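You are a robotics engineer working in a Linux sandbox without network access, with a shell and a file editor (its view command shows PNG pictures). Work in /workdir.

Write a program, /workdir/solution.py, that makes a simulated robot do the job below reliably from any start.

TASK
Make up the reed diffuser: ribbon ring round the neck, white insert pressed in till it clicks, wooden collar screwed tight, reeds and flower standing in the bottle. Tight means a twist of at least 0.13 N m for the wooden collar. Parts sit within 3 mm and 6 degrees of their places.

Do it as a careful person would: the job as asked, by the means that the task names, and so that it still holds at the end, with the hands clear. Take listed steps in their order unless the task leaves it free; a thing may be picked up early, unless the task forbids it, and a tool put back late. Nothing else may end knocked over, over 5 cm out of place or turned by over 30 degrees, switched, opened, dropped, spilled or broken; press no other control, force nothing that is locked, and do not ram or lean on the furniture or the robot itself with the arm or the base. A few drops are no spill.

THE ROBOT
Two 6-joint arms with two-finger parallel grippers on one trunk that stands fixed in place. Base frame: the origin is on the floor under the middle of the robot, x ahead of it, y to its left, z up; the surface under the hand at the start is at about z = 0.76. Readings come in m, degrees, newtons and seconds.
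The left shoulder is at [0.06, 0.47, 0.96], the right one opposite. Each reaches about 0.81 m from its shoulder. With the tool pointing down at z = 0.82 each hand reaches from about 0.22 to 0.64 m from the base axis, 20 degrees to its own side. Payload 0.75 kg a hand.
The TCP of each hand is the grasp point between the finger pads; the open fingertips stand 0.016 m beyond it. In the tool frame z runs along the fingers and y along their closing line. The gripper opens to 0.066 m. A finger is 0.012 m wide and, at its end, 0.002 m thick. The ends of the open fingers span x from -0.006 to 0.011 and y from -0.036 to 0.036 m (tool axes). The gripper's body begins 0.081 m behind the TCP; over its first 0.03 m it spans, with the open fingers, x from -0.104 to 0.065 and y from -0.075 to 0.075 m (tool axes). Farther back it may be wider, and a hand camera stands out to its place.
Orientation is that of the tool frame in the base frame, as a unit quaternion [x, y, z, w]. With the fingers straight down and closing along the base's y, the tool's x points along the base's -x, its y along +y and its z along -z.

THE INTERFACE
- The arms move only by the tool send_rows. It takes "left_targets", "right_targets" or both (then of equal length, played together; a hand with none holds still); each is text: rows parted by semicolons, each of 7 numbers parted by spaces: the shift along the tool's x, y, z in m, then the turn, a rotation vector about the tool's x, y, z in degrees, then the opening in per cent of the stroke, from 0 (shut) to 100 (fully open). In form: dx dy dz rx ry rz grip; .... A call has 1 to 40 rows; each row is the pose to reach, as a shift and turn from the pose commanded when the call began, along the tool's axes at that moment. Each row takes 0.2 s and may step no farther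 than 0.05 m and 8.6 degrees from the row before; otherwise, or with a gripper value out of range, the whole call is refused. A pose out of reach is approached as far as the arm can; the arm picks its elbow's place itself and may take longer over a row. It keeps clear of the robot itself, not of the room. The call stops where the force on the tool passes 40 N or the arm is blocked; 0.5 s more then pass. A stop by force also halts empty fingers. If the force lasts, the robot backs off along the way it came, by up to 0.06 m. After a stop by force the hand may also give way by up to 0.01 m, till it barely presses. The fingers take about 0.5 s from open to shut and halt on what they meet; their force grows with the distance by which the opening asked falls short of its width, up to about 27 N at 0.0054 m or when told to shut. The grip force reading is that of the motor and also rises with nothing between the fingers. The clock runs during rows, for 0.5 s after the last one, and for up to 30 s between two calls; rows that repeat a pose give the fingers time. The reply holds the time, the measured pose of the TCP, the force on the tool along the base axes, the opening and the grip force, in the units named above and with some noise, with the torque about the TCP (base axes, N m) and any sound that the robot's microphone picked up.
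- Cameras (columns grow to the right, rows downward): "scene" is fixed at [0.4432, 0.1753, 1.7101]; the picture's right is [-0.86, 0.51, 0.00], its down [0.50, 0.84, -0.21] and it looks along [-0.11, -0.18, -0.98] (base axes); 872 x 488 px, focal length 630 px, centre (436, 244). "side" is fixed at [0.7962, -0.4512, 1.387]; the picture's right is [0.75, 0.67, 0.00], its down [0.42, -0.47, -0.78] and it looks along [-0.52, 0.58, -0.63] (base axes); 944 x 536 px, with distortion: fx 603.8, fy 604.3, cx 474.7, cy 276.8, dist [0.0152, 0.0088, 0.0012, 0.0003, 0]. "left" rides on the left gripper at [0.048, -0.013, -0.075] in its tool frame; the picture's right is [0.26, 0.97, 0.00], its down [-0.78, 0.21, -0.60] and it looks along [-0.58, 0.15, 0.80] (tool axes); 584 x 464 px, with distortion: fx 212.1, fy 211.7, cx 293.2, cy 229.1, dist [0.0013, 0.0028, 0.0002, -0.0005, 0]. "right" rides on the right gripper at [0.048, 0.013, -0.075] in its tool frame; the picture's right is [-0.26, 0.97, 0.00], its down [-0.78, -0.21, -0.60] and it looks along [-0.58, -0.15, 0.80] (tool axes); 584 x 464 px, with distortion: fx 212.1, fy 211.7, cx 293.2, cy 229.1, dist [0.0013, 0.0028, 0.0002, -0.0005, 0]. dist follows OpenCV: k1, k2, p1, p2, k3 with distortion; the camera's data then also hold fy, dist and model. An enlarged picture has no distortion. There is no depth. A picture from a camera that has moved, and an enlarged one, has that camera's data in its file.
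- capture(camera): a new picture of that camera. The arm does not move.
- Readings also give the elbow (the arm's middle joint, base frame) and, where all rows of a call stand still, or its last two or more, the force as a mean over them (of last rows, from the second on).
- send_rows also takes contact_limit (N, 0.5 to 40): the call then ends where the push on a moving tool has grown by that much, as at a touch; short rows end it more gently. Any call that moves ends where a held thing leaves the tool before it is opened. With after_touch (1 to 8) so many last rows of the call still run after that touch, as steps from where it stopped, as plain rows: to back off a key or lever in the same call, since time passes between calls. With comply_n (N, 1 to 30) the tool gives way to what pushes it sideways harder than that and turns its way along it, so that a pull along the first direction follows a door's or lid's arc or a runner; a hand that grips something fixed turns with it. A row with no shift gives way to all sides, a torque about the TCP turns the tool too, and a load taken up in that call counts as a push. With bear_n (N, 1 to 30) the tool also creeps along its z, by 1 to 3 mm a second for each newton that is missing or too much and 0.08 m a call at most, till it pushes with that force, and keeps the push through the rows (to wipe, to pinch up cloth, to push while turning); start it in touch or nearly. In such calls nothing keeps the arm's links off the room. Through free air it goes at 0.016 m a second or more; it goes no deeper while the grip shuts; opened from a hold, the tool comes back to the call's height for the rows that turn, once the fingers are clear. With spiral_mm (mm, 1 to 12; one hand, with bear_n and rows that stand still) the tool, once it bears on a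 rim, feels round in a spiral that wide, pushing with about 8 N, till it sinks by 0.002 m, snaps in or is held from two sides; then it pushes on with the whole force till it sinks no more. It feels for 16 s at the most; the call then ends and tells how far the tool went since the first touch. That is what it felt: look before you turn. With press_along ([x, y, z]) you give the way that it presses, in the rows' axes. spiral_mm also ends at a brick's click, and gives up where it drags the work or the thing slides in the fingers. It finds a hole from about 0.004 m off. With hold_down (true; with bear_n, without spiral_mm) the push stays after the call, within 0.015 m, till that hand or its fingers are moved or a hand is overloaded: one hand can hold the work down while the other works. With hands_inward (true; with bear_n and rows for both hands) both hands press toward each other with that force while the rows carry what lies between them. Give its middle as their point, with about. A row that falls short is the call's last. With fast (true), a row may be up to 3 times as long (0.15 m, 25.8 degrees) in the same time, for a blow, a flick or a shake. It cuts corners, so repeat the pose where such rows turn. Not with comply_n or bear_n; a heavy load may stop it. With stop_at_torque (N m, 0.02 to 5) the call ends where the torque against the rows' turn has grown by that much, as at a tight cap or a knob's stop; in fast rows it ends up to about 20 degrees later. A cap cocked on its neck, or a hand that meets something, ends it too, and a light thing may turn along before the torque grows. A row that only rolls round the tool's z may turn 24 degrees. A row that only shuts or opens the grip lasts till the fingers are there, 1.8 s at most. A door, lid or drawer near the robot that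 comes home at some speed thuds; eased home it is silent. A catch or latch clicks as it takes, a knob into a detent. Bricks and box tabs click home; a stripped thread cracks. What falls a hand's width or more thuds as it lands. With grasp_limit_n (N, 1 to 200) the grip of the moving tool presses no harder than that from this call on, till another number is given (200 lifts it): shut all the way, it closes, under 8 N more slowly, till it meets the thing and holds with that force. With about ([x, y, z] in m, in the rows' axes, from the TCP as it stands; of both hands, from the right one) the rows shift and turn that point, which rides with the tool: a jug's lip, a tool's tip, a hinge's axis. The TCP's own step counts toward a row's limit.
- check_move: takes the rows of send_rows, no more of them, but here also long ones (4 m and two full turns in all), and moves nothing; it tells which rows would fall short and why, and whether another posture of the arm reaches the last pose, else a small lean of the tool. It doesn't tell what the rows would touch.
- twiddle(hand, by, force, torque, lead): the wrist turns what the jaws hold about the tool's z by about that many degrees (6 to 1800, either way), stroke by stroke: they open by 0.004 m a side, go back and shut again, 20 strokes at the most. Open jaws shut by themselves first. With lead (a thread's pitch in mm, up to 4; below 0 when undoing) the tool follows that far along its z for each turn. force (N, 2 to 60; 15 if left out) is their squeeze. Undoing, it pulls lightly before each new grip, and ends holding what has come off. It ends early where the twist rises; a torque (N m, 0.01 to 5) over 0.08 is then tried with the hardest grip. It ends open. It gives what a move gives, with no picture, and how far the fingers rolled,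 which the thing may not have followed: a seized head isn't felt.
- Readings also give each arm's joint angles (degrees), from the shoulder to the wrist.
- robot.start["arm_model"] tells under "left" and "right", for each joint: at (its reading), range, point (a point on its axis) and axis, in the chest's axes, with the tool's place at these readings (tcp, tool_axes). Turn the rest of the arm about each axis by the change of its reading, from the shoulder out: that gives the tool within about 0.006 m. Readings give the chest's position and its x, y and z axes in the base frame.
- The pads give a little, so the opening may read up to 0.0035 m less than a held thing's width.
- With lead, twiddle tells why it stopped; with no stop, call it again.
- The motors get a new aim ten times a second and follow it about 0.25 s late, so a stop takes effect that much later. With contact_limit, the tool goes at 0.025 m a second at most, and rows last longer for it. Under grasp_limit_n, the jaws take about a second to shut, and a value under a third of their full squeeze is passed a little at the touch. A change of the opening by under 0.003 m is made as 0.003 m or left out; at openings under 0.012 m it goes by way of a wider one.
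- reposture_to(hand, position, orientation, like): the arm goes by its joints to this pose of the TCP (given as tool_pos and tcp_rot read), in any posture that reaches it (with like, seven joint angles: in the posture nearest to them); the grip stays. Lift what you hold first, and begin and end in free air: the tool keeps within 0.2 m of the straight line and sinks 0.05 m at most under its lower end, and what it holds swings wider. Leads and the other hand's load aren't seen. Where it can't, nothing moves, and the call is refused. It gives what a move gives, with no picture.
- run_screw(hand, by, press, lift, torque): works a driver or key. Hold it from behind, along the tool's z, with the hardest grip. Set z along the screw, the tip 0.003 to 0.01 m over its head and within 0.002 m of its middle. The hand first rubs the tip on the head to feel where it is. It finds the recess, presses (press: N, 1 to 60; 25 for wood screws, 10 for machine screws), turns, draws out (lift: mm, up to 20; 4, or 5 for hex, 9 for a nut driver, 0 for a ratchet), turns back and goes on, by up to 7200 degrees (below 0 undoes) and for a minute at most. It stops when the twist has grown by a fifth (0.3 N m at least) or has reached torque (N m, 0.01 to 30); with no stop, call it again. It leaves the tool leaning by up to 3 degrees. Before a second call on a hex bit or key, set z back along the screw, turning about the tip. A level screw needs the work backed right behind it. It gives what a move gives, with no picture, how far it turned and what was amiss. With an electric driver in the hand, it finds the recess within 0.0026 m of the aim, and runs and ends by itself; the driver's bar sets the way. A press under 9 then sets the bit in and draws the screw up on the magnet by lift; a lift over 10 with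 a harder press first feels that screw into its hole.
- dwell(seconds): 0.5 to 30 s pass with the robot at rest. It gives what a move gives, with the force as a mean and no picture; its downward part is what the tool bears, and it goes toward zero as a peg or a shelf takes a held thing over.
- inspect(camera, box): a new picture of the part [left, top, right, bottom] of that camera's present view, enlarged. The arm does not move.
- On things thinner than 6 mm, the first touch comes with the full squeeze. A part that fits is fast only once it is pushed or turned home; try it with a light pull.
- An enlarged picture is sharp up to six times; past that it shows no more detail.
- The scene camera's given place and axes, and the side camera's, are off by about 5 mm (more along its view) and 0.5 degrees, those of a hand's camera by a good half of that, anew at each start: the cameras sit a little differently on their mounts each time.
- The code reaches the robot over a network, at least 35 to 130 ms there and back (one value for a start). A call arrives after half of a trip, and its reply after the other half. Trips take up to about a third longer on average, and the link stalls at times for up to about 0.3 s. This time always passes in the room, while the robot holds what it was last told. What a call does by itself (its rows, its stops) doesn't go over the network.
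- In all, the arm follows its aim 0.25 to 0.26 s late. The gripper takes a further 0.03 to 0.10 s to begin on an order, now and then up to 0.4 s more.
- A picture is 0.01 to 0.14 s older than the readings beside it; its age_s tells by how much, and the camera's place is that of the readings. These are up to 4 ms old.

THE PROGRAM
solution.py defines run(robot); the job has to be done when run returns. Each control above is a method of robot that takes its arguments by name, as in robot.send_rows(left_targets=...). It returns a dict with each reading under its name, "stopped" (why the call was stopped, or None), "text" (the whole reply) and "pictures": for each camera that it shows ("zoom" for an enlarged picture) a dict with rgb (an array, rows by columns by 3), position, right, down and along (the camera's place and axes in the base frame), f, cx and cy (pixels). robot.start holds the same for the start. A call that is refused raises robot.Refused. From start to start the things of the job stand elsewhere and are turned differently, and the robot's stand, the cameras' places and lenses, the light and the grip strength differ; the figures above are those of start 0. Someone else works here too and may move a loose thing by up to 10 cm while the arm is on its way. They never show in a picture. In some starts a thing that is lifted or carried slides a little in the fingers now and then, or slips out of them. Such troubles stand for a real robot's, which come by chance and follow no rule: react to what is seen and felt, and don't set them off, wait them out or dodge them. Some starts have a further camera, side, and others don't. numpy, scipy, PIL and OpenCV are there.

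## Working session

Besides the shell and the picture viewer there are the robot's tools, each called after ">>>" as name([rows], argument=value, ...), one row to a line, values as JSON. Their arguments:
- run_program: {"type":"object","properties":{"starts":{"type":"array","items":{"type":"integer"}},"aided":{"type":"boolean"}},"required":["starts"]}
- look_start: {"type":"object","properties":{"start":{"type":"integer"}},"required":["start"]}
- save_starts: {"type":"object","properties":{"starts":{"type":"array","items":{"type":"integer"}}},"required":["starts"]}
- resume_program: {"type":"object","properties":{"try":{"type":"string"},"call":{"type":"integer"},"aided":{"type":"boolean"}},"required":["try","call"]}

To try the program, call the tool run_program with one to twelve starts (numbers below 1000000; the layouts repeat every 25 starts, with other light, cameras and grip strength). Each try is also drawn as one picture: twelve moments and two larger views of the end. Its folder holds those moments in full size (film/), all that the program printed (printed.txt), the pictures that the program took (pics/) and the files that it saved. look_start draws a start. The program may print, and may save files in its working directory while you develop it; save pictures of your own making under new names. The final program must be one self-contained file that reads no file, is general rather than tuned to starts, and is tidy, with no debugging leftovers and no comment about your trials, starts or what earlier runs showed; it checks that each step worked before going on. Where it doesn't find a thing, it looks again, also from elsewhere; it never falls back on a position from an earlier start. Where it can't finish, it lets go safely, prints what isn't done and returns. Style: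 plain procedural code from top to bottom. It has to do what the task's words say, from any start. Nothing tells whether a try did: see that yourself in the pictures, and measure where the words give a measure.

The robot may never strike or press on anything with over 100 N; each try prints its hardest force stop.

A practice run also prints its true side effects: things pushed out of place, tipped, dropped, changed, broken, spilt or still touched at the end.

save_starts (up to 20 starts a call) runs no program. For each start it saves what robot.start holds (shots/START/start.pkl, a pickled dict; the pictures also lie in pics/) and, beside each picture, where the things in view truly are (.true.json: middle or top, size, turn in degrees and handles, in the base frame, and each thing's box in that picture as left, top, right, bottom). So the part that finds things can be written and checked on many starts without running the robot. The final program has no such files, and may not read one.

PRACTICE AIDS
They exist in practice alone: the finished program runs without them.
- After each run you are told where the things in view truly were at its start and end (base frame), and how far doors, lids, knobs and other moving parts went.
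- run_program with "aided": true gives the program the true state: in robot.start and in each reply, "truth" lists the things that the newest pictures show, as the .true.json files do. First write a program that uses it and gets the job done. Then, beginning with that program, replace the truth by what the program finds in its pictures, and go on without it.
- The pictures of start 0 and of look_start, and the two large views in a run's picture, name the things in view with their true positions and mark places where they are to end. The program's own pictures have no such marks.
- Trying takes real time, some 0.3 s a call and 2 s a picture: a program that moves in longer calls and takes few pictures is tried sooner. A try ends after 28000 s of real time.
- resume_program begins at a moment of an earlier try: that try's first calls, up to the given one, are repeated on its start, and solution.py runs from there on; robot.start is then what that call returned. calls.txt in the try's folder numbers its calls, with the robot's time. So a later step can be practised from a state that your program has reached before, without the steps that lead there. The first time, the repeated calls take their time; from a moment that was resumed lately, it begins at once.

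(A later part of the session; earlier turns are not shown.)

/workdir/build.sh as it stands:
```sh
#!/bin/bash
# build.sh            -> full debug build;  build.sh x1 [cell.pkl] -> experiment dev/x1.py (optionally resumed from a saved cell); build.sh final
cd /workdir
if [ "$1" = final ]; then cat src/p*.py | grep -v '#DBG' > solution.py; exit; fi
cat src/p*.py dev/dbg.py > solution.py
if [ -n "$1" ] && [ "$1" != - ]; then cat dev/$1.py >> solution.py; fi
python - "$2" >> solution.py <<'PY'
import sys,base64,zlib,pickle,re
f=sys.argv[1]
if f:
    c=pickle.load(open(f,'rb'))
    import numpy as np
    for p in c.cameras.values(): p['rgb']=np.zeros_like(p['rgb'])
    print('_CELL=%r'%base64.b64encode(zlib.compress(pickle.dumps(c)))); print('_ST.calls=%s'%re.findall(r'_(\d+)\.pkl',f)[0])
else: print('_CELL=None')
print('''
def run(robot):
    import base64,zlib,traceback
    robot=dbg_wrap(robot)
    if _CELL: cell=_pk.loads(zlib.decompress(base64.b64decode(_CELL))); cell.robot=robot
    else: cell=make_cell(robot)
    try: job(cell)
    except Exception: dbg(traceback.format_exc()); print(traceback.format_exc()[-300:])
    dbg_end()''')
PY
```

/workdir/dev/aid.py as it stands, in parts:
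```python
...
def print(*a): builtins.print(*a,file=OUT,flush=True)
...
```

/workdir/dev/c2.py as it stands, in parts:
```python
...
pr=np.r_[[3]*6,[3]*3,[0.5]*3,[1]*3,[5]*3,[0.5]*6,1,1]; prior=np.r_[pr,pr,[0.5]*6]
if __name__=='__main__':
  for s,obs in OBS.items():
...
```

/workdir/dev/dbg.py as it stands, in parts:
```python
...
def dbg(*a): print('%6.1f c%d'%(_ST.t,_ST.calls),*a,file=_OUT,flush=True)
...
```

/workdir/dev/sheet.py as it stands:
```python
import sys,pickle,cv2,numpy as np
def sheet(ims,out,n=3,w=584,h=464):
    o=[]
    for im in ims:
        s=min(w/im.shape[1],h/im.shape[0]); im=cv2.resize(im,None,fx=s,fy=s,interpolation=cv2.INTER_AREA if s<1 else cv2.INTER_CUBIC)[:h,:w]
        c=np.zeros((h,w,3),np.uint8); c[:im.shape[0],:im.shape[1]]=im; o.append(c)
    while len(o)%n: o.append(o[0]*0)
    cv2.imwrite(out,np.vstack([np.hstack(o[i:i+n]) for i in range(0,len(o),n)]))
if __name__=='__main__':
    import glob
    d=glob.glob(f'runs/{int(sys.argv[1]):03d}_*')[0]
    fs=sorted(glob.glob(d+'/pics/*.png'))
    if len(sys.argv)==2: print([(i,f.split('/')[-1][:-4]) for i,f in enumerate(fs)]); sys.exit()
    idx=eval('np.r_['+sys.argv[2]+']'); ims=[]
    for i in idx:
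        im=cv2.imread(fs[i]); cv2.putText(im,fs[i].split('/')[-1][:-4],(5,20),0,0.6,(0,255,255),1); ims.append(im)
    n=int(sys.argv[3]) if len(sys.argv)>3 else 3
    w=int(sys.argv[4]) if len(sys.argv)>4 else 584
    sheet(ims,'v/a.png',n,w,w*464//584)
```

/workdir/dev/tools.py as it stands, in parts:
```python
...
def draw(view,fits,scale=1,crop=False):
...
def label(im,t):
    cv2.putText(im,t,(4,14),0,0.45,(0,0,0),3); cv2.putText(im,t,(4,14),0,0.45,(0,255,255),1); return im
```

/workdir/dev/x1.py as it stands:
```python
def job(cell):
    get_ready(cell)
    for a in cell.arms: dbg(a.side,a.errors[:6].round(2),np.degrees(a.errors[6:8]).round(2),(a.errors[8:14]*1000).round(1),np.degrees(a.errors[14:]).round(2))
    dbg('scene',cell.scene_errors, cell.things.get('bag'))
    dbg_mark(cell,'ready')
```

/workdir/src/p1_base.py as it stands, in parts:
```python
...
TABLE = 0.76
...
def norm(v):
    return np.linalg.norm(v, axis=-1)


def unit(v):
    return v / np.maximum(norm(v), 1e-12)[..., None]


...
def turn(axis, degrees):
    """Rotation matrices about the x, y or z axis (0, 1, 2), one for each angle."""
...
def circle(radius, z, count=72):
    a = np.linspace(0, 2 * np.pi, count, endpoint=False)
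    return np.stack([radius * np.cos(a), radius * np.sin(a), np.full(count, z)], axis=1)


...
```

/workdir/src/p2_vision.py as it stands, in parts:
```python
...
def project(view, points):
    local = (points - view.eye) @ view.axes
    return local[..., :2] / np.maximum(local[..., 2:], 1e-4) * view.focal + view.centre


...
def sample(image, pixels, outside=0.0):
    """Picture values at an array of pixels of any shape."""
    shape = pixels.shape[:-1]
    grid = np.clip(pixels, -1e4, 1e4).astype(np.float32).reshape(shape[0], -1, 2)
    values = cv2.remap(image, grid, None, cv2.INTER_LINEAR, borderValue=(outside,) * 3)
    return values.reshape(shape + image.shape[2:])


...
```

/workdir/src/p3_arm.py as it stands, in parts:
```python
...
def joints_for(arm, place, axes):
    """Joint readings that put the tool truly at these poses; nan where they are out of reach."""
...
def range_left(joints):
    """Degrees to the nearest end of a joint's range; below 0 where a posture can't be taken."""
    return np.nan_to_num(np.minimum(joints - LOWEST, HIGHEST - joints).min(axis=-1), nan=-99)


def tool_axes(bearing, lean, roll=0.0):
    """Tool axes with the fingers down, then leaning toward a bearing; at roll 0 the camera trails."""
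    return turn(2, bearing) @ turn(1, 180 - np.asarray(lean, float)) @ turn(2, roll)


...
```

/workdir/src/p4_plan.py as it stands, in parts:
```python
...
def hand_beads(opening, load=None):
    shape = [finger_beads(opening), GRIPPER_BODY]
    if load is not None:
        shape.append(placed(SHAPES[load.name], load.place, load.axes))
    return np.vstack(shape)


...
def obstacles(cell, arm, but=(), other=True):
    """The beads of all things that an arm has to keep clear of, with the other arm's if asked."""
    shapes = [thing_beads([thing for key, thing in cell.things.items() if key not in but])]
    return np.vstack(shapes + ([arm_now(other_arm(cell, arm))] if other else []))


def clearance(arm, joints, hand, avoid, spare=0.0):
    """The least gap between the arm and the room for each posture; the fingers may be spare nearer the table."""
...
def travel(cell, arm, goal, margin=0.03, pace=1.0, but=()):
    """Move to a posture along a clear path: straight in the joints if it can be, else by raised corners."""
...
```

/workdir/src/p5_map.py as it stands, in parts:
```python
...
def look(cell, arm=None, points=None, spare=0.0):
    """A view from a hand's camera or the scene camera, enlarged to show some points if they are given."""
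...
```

```bash
cd /workdir && cat runs/016_start0/out.txt | cut -c1-220; ls runs/016_start0
```

```text
   1.9 c2    travel left 0 2 [ -8. -29. 108.   3.  81.  -8.] [0.215 0.221]
   6.5 c5    travel right 0 2 [ -8. -29. 108.   3.  81.  -8.] [0.205 0.221]
   9.4 c13    travel left 0 2 [  83.  -48.  144.  -66.   46. -131.] [0.221 0.198]
  20.0 c15    calib n 7 res [1.  2.3 3.4] err [[-8.9, -11.8], [-8.5, -9.9], [-9.7, -10.5], [-4.5, -13.6]]
  20.0 c15    travel left 0 2 [  85.   25.   79.  -85.   46. -114.] [0.197 0.183]
  23.6 c17    calib n 9 res [0.8 2.1 3.5] err [[-7.1, -5.7], [-6.3, -4.7], [-7.2, -4.5], [-4.8, -7.2]]
  23.6 c17    travel left 0 2 [ 39.  18.  62.   0. 100. -39.] [0.18  0.203]
  29.7 c19    calib n 12 res [0.8 1.9 3.4] err [[-3.6, -6.8], [-2.5, -5.1], [-3.9, -5.1], [-2.2, -8.6]]
  29.7 c19    travel left 0 2 [ 20. -16. 112.  12.  71.  -4.] [0.199 0.188]
  32.9 c21    calib n 15 res [0.8 2.  3.4] err [[-2.3, -5.5], [-0.8, -3.4], [-2.6, -3.6], [-0.4, -6.3]]
  32.9 c21    travel left 0 2 [ 74. -30. 128. -31.  70.  44.] [0.188 0.186]
  35.8 c23    calib n 18 res [0.6 2.  3.5] err [[-0.7, -4.2], [1.1, -2.5], [-0.7, -2.2], [1.4, -4.9]]
  35.8 c23    travel left 0 2 [ 77.  28.  38. -15. 101. 110.] [0.185 0.194]
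  39.6 c25    calib n 22 res [0.6 2.1 3.5] err [[-0.2, -3.8], [1.8, -2.1], [-0.3, -1.8], [2.2, -4.2]]
  39.6 c25    travel left 0 2 [ 35.  18.  74.  25.  56. 160.] [0.194 0.151]
  44.1 c27    calib n 25 res [0.7 2.2 3.5] err [[-0.3, -3.7], [1.7, -1.8], [-0.3, -1.4], [1.5, -3.8]]
  44.1 c27    travel left 0 2 [-10. -29. 108.   7.  81. -10.] [0.15  0.221]
  49.5 c28    travel right 0 2 [  76.   21.   67.  -43.   48. -165.] [0.221 0.189]
  56.9 c30    calib n 28 res [0.7 2.1 3.5] err [[0.6, -3.3], [2.1, -1.5], [0.3, -1.3], [2.5, -3.6]]
  56.9 c30    travel right 0 2 [  86.  -44.  135.  -56.   53. -125.] [0.187 0.204]
  60.4 c32    calib n 31 res [0.7 2.2 3.5] err [[-0.8, -4.1], [1.4, -2.2], [-0.8, -1.8], [1.5, -3.9]]
  60.4 c32    travel right 0 2 [ 52.  -7. 113. -84.  36. -63.] [0.204 0.119]
  63.8 c34    calib n 35 res [0.7 2.3 3.5] err [[0.9, -2.5], [2.4, -0.9], [0.8, -0.8], [2.7, -2.3]]
  63.8 c34    travel right 0 2 [ 19.  -3. 105.  31.  55. -62.] [0.118 0.116]
  69.0 c36    calib n 38 res [0.7 2.3 3.6] err [[0.6, -2.5], [2.2, -0.9], [0.6, -0.7], [2.2, -2.2]]
  69.0 c36    travel right 0 2 [ 83.  45.  34. -20.  81.  38.] [0.116 0.146]
  73.2 c38    calib n 42 res [0.7 2.2 3.6] err [[0.5, -2.7], [1.9, -1.5], [0.5, -1.3], [2.1, -2.7]]
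  73.2 c38    travel right 0 2 [ 62.   6.  85.  15.  38. 116.] [0.147 0.167]
  78.3 c40    calib n 46 res [0.7 2.1 3.6] err [[0.7, -2.4], [2.0, -1.3], [0.7, -1.1], [2.4, -2.5]]
  78.3 c40    travel right 0 2 [ 37. -38. 140.  53.  30. 121.] [0.167 0.156]
  81.7 c42    calib n 50 res [0.7 2.1 3.6] err [[0.7, -2.3], [2.0, -1.2], [0.7, -1.1], [2.3, -2.2]]
  81.7 c42    travel right 0 2 [ -8. -29. 108.   3.  80.  -9.] [0.156 0.221]
  87.4 c43 left [ 1.43 -0.   -0.66 -3.66 -0.49  1.94] [0.06 0.49] [-1.  -1.7 -0.5  1.8 -0.6 -1.2] [ 0.05 -0.16 -0.02]
  87.4 c43 right [-0.27  0.09 -0.54 -0.22  1.28  0.81] [-0.12  0.2 ] [-0.4  0.2 -0.9  1.8 -3.   0.5] [0.1  0.21 0.05]
  87.4 c43 scene [ 0.0036  0.004  -0.0023  0.0079 -0.0087 -0.0027] namespace(name='bag', place=array([0.732, 0.207, 0.76 ]), axes=array([[1., 0., 0.],
       [0., 1., 0.],
       [0., 0., 1.]]))
  87.4 c43 MARK ready
calls.txt
cell_ready_43.pkl
film
film.png
out.txt
pics
printed.txt
solution.py
views.pkl
```

```bash
cd /workdir
cat > dev/x2.py <<'EOF'
def vantage(cell,arm,target,dist,elev,bear=None):
    r=cell.random; n=3000
    b=r.uniform(-180,180,n) if bear is None else bear+r.uniform(-10,10,n)
    eye=target+dist*(turn(2,b)@turn(1,-elev))[:,:,0]
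    axes=tool_axes(r.uniform(-180,180,n),r.uniform(0,90,n),r.choice([0,180],n)+r.uniform(-20,20,n))
    place=eye-axes@arm.mount[0]
    d=unit(((target-eye)[:,None]@(axes@arm.mount[1]))[:,0])
    ok=(d[:,2]>0.8)&(d[:,1]<-0.1)&(np.abs(d[:,0])<0.3)
    j=joints_for(arm,place,axes); j=j[ok&(range_left(j)>3)]
    if not len(j): return None
    c=clearance(arm,j,hand_beads(arm.opening),obstacles(cell,arm)); j=j[c>0.012]
    if not len(j): return None
    return j[np.argmin(norm(j-arm.joints))]
def job(cell):
    arm=cell.arms[0]; b=cell.things['bottle']
    for elev,dist in((80,0.15),(60,0.15),(45,0.15),(30,0.15),(15,0.15),(0,0.16)):
        j=vantage(cell,arm,b.place+0.105*Z,dist,elev)
        if j is None: dbg('none',elev); continue
        travel(cell,arm,j)
        look(cell,arm,b.place+[0*Z,0.118*Z],0.03); look(cell,arm,b.place+0.105*Z,0.03)
EOF
cat >> dev/tools.py <<'EOF'
def rundir(n): return glob.glob(f'/workdir/runs/{int(n):03d}_*')[0] if '_' not in str(n) else f'/workdir/runs/{n}'
def views(n):
    out=[]
    for k,v in enumerate(pickle.load(open(rundir(n)+'/views.pkl','rb'))):
        v=Record(**v); v.png=v.image; v.k=k; v.fits=[Record(**f) for f in v.fits]; v.things={a:Record(**t) for a,t in v.things.items()}; v.image=None; out.append(v)
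    return out
def load(v):
    if v.image is None: v.image=(cv2.imdecode(v.png,1)/v.white).astype('f4')
    return v
def lastfits(v): return list({f.name:f for f in v.fits}.values())
EOF
cat > dev/show.py <<'EOF'
exec(open('/workdir/dev/tools.py').read())
V=views(sys.argv[1])
if len(sys.argv)==2:
    print(' '.join(f"{v.k}:{v.cam[0]}{int(v.focal[0])}@{v.call}"+''.join(f"[{f.name[:3]}{f.match:.2f}]" for f in lastfits(v)) for v in V)); sys.exit()
n=int(sys.argv[3]) if len(sys.argv)>3 else 3; w=int(sys.argv[4]) if len(sys.argv)>4 else 584
ims=[label(draw(load(V[i]),lastfits(V[i]) if len(sys.argv)<6 else []),f'{V[i].k} {V[i].cam} c{V[i].call} '+' '.join(f'{f.name} {f.match:.2f}' for f in lastfits(V[i]))) for i in eval('np.r_['+sys.argv[2]+']')]
sheet(ims,'v/a.png',n,w,w*464//584)
EOF
./build.sh x2 runs/016_start0/cell_ready_43.pkl
```

```text
(no output)
```

>>> resume_program(try="016_start0", call=43, aided=true)

```text
start 0: the program ran to its end; ended at 100 s after 18 calls; force stops 0; side effects: none; picture: runs/017_start0/film.png
truly, at the start (base frame, m): diffuser bottle middle [0.439, 0.083, 0.819], turned -46.0 degrees; ribbon ring middle [0.516, -0.139, 0.764], turned -17.0 degrees; reed middle [0.389, -0.047, 0.859], turned -90.0 degrees; reed middle [0.389, -0.123, 0.859], turned -90.0 degrees; reed middle [0.441, -0.047, 0.859], turned -90.0 degrees; wood flower middle [0.302, -0.114, 0.765], turned 39.0 degrees; neck insert middle [0.497, 0.21, 0.766], turned -7.0 degrees; wooden collar middle [0.338, 0.009, 0.772], turned 29.0 degrees; reed block middle [0.415, -0.085, 0.777], turned -90.0 degrees; 25 dollar hang tag middle [0.338, 0.287, 0.76], turned 177.0 degrees; 35 dollar hang tag middle [0.395, 0.287, 0.76], turned 180.0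 degrees; 50 dollar hang tag middle [0.452, 0.287, 0.76], turned -177.0 degrees; fern gift bow middle [0.703, 0.191, 0.986], turned -88.0 degrees; fern gift bag front handle middle [0.721, 0.195, 1.003], turned -88.0 degrees; fern gift bag back handle middle [0.767, 0.2, 1.009], turned -90.0 degrees; bottle cap middle [0.744, 0.234, 0.914], turned -83.0 degrees
truly, at the end (base frame, m): diffuser bottle middle [0.439, 0.083, 0.819], turned -46.0 degrees; ribbon ring middle [0.516, -0.139, 0.764], turned -17.0 degrees; reed middle [0.389, -0.047, 0.859], turned -90.0 degrees; reed middle [0.389, -0.123, 0.859], turned -90.0 degrees; reed middle [0.441, -0.047, 0.859], turned -90.0 degrees; wood flower middle [0.302, -0.114, 0.765], turned 39.0 degrees; neck insert middle [0.497, 0.21, 0.766], turned -7.0 degrees; wooden collar middle [0.338, 0.009, 0.772], turned 29.0 degrees; reed block middle [0.415, -0.085, 0.777], turned -90.0 degrees; 35 dollar hang tag middle [0.395, 0.287, 0.76], turned 180.0 degrees; 25 dollar hang tag middle [0.338, 0.287, 0.76], turned 177.0 degrees; 50 dollar hang tag middle [0.452, 0.287, 0.76], turned -177.0 degrees; packed bath pouf middle [0.696, 0.217, 0.815], turned -86.0 degrees; fern gift bow middle [0.703, 0.191, 0.986], turned -88.0 degrees; fern gift bag middle [0.736, 0.201, 0.861]; body mist bottle middle [0.75, 0.159, 0.855], turned -85.0 degrees
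```

```bash
cd /workdir && cat runs/017_start0/out.txt | cut -c1-220; python dev/show.py 17; python dev/show.py 17 "1:12:2" 3 584
```

```text
   0.0 c43    travel left 0 2 [41. 38. 54.  0. 82. 41.] [0.221 0.052]
  90.9 c46    travel left 0 2 [46. 38. 59.  4. 84. 56.] [0.052 0.038]
  92.4 c49    travel left 0 2 [ 55.  38.  62. -17.  72.  80.] [0.038 0.021]
  94.2 c52    travel left 0 2 [ 63.  35.  76. -42.  74.  87.] [0.021 0.035]
  96.1 c55    travel left 0 2 [ 66.  32.  91. -56.  59. 101.] [0.035 0.031]
  97.7 c58    travel left 0 2 [ 72.  47.  76. -66.  81. 123.] [0.031 0.029]
0:l784@45 1:l1114@46 2:l639@48 3:l1123@49 4:l518@51 5:l1135@52 6:l409@54 7:l1099@55 8:l403@57 9:l1149@58 10:l388@60 11:l1237@61
```

View /workdir/v/a.png

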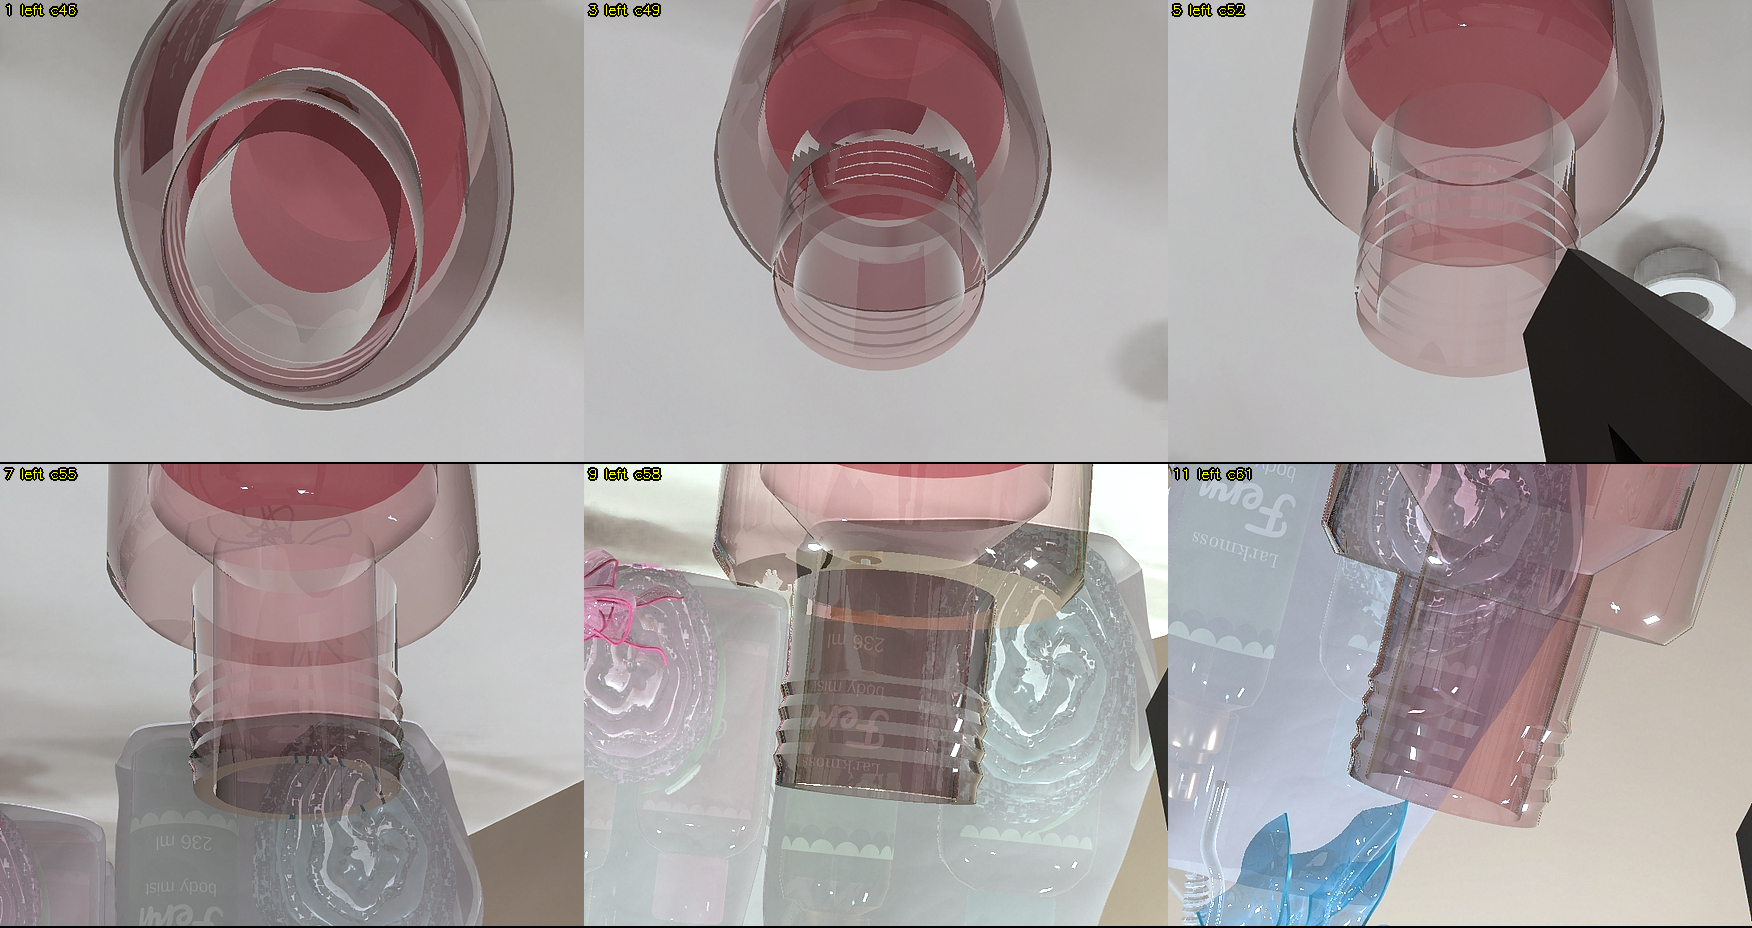

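```bash
cd /workdir && cat > dev/m2.py <<'EOF'
exec(open('/workdir/dev/tools.py').read())
V=views(17); ims=[]
B=np.array([0.439,0.083,TABLE])
def section(v,B,r=0.028,z0=0.078,z1=0.124,s=16):
    d=unit((B-v.eye)*[1,1,0]); u=np.cross(d,Z)
    a,z=np.meshgrid(np.arange(-r,r,0.001/s),np.arange(z1,z0,-0.001/s))
    im=sample(v.image,project(v,B+a[...,None]*u+z[...,None]*Z))
    im=np.ascontiguousarray(np.clip(im[:,:,::-1]*170,0,255).astype('u1'))
    for k in range(-int(r*1000),int(r*1000)+1):
        for m in range(int(z0*1000),int(z1*1000)+1):
            if k%2==0 and m%2==0: cv2.circle(im,(int(round((k+r*1000)*s)),int(round((z1*1000-m)*s))),1,(0,255,255) if k%10==0 or m%10==0 else (255,128,0),-1)
    for m in range(int(z0*1000),int(z1*1000)+1):
        if m%10==0: cv2.putText(im,str(m),(2,int((z1*1000-m)*s)),0,0.5,(0,255,255),1)
    return im
if __name__=='__main__':
    for k in (11,9): v=load(V[k]); print(v.eye-B); ims.append(section(v,B))
    cv2.imwrite('v/a.png',np.hstack(ims))
EOF
python dev/m2.py
```

```text
[-0.1358 -0.0846  0.0959]
[-0.14   -0.0416  0.1258]
```

View /workdir/v/a.png

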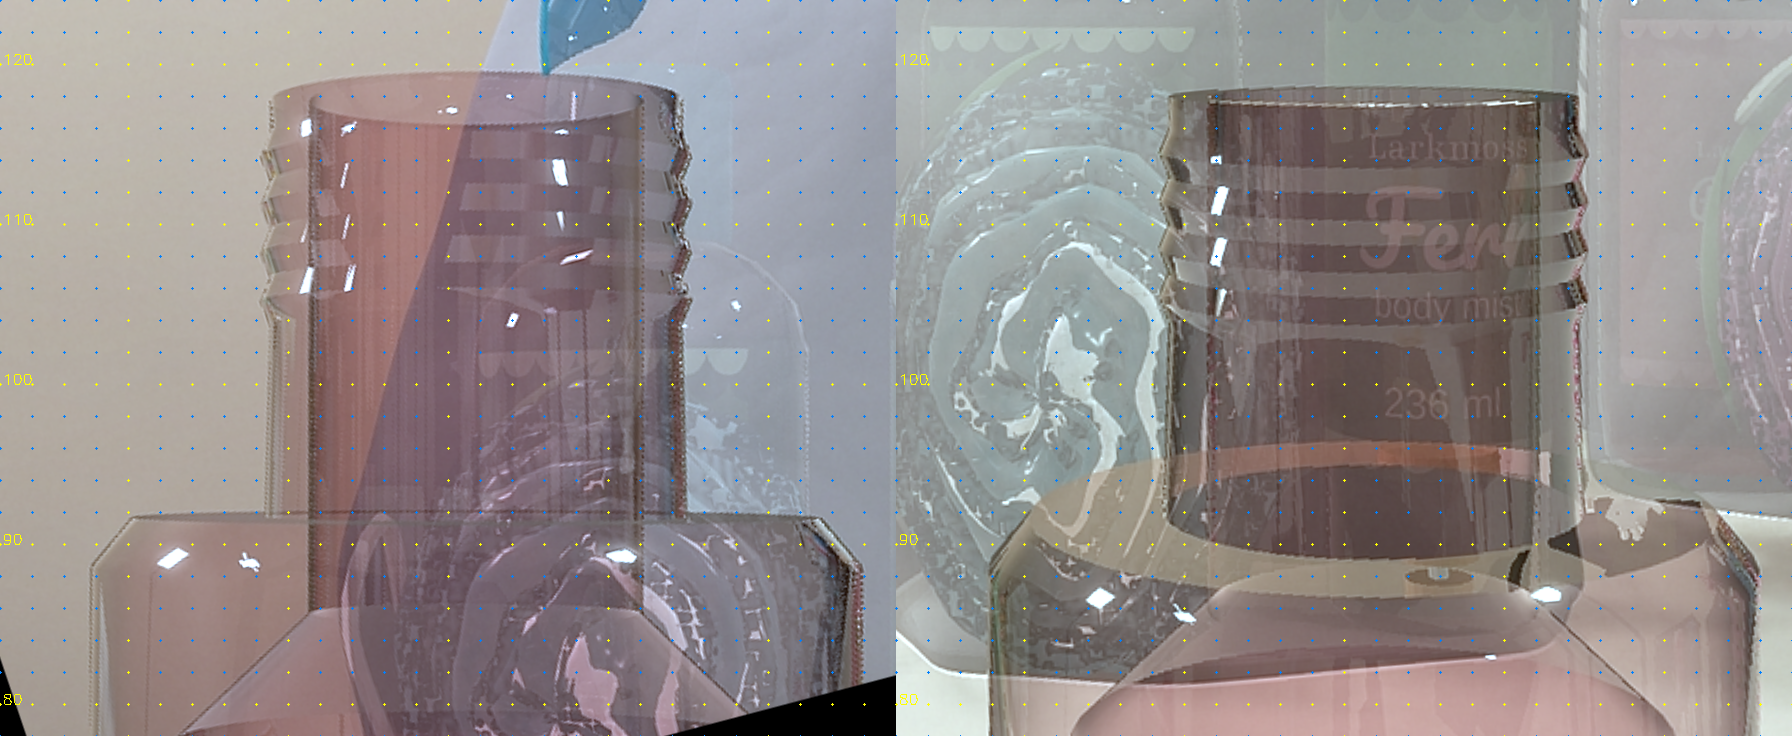

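```bash
cd /workdir && ls && wc -l src/* dev/*.py && cat build.sh
```

```text
build.sh
camerr.py
dev
mont.py
pics
runs
shots
solution.py
src
start0
summ.py
v
   79 src/p1_base.py
  293 src/p2_vision.py
  262 src/p3_arm.py
  140 src/p4_plan.py
  249 src/p5_map.py
   33 dev/aid.py
   24 dev/c1.py
   48 dev/c2.py
   52 dev/dbg.py
   22 dev/e1.py
   20 dev/e10.py
   16 dev/e2.py
   21 dev/e3.py
   27 dev/e4.py
   23 dev/e5.py
   36 dev/e6.py
   23 dev/e7.py
   12 dev/e8.py
   12 dev/e9.py
   58 dev/kin.py
   49 dev/lib0.py
   10 dev/m1.py
   17 dev/m2.py
   19 dev/sheet.py
    7 dev/show.py
    5 dev/t1.py
   41 dev/tools.py
    5 dev/x1.py
   20 dev/x2.py
 1623 total
#!/bin/bash
# build.sh            -> full debug build;  build.sh x1 [cell.pkl] -> experiment dev/x1.py (optionally resumed from a saved cell); build.sh final
cd /workdir
if [ "$1" = final ]; then cat src/p*.py | grep -v '#DBG' > solution.py; exit; fi
cat src/p*.py dev/dbg.py > solution.py
if [ -n "$1" ] && [ "$1" != - ]; then cat dev/$1.py >> solution.py; fi
python - "$2" >> solution.py <<'PY'
import sys,base64,zlib,pickle,re
f=sys.argv[1]
if f:
    c=pickle.load(open(f,'rb'))
    import numpy as np
    for p in c.cameras.values(): p['rgb']=np.zeros_like(p['rgb'])
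    print('_CELL=%r'%base64.b64encode(zlib.compress(pickle.dumps(c)))); print('_ST.calls=%s'%re.findall(r'_(\d+)\.pkl',f)[0])
else: print('_CELL=None')
print('''
def run(robot):
    import base64,zlib,traceback
    robot=dbg_wrap(robot)
    if _CELL: cell=_pk.loads(zlib.decompress(base64.b64decode(_CELL))); cell.robot=robot
    else: cell=make_cell(robot)
    try: job(cell)
    except Exception: dbg(traceback.format_exc()); print(traceback.format_exc()[-300:])
    dbg_end()''')
PY
```

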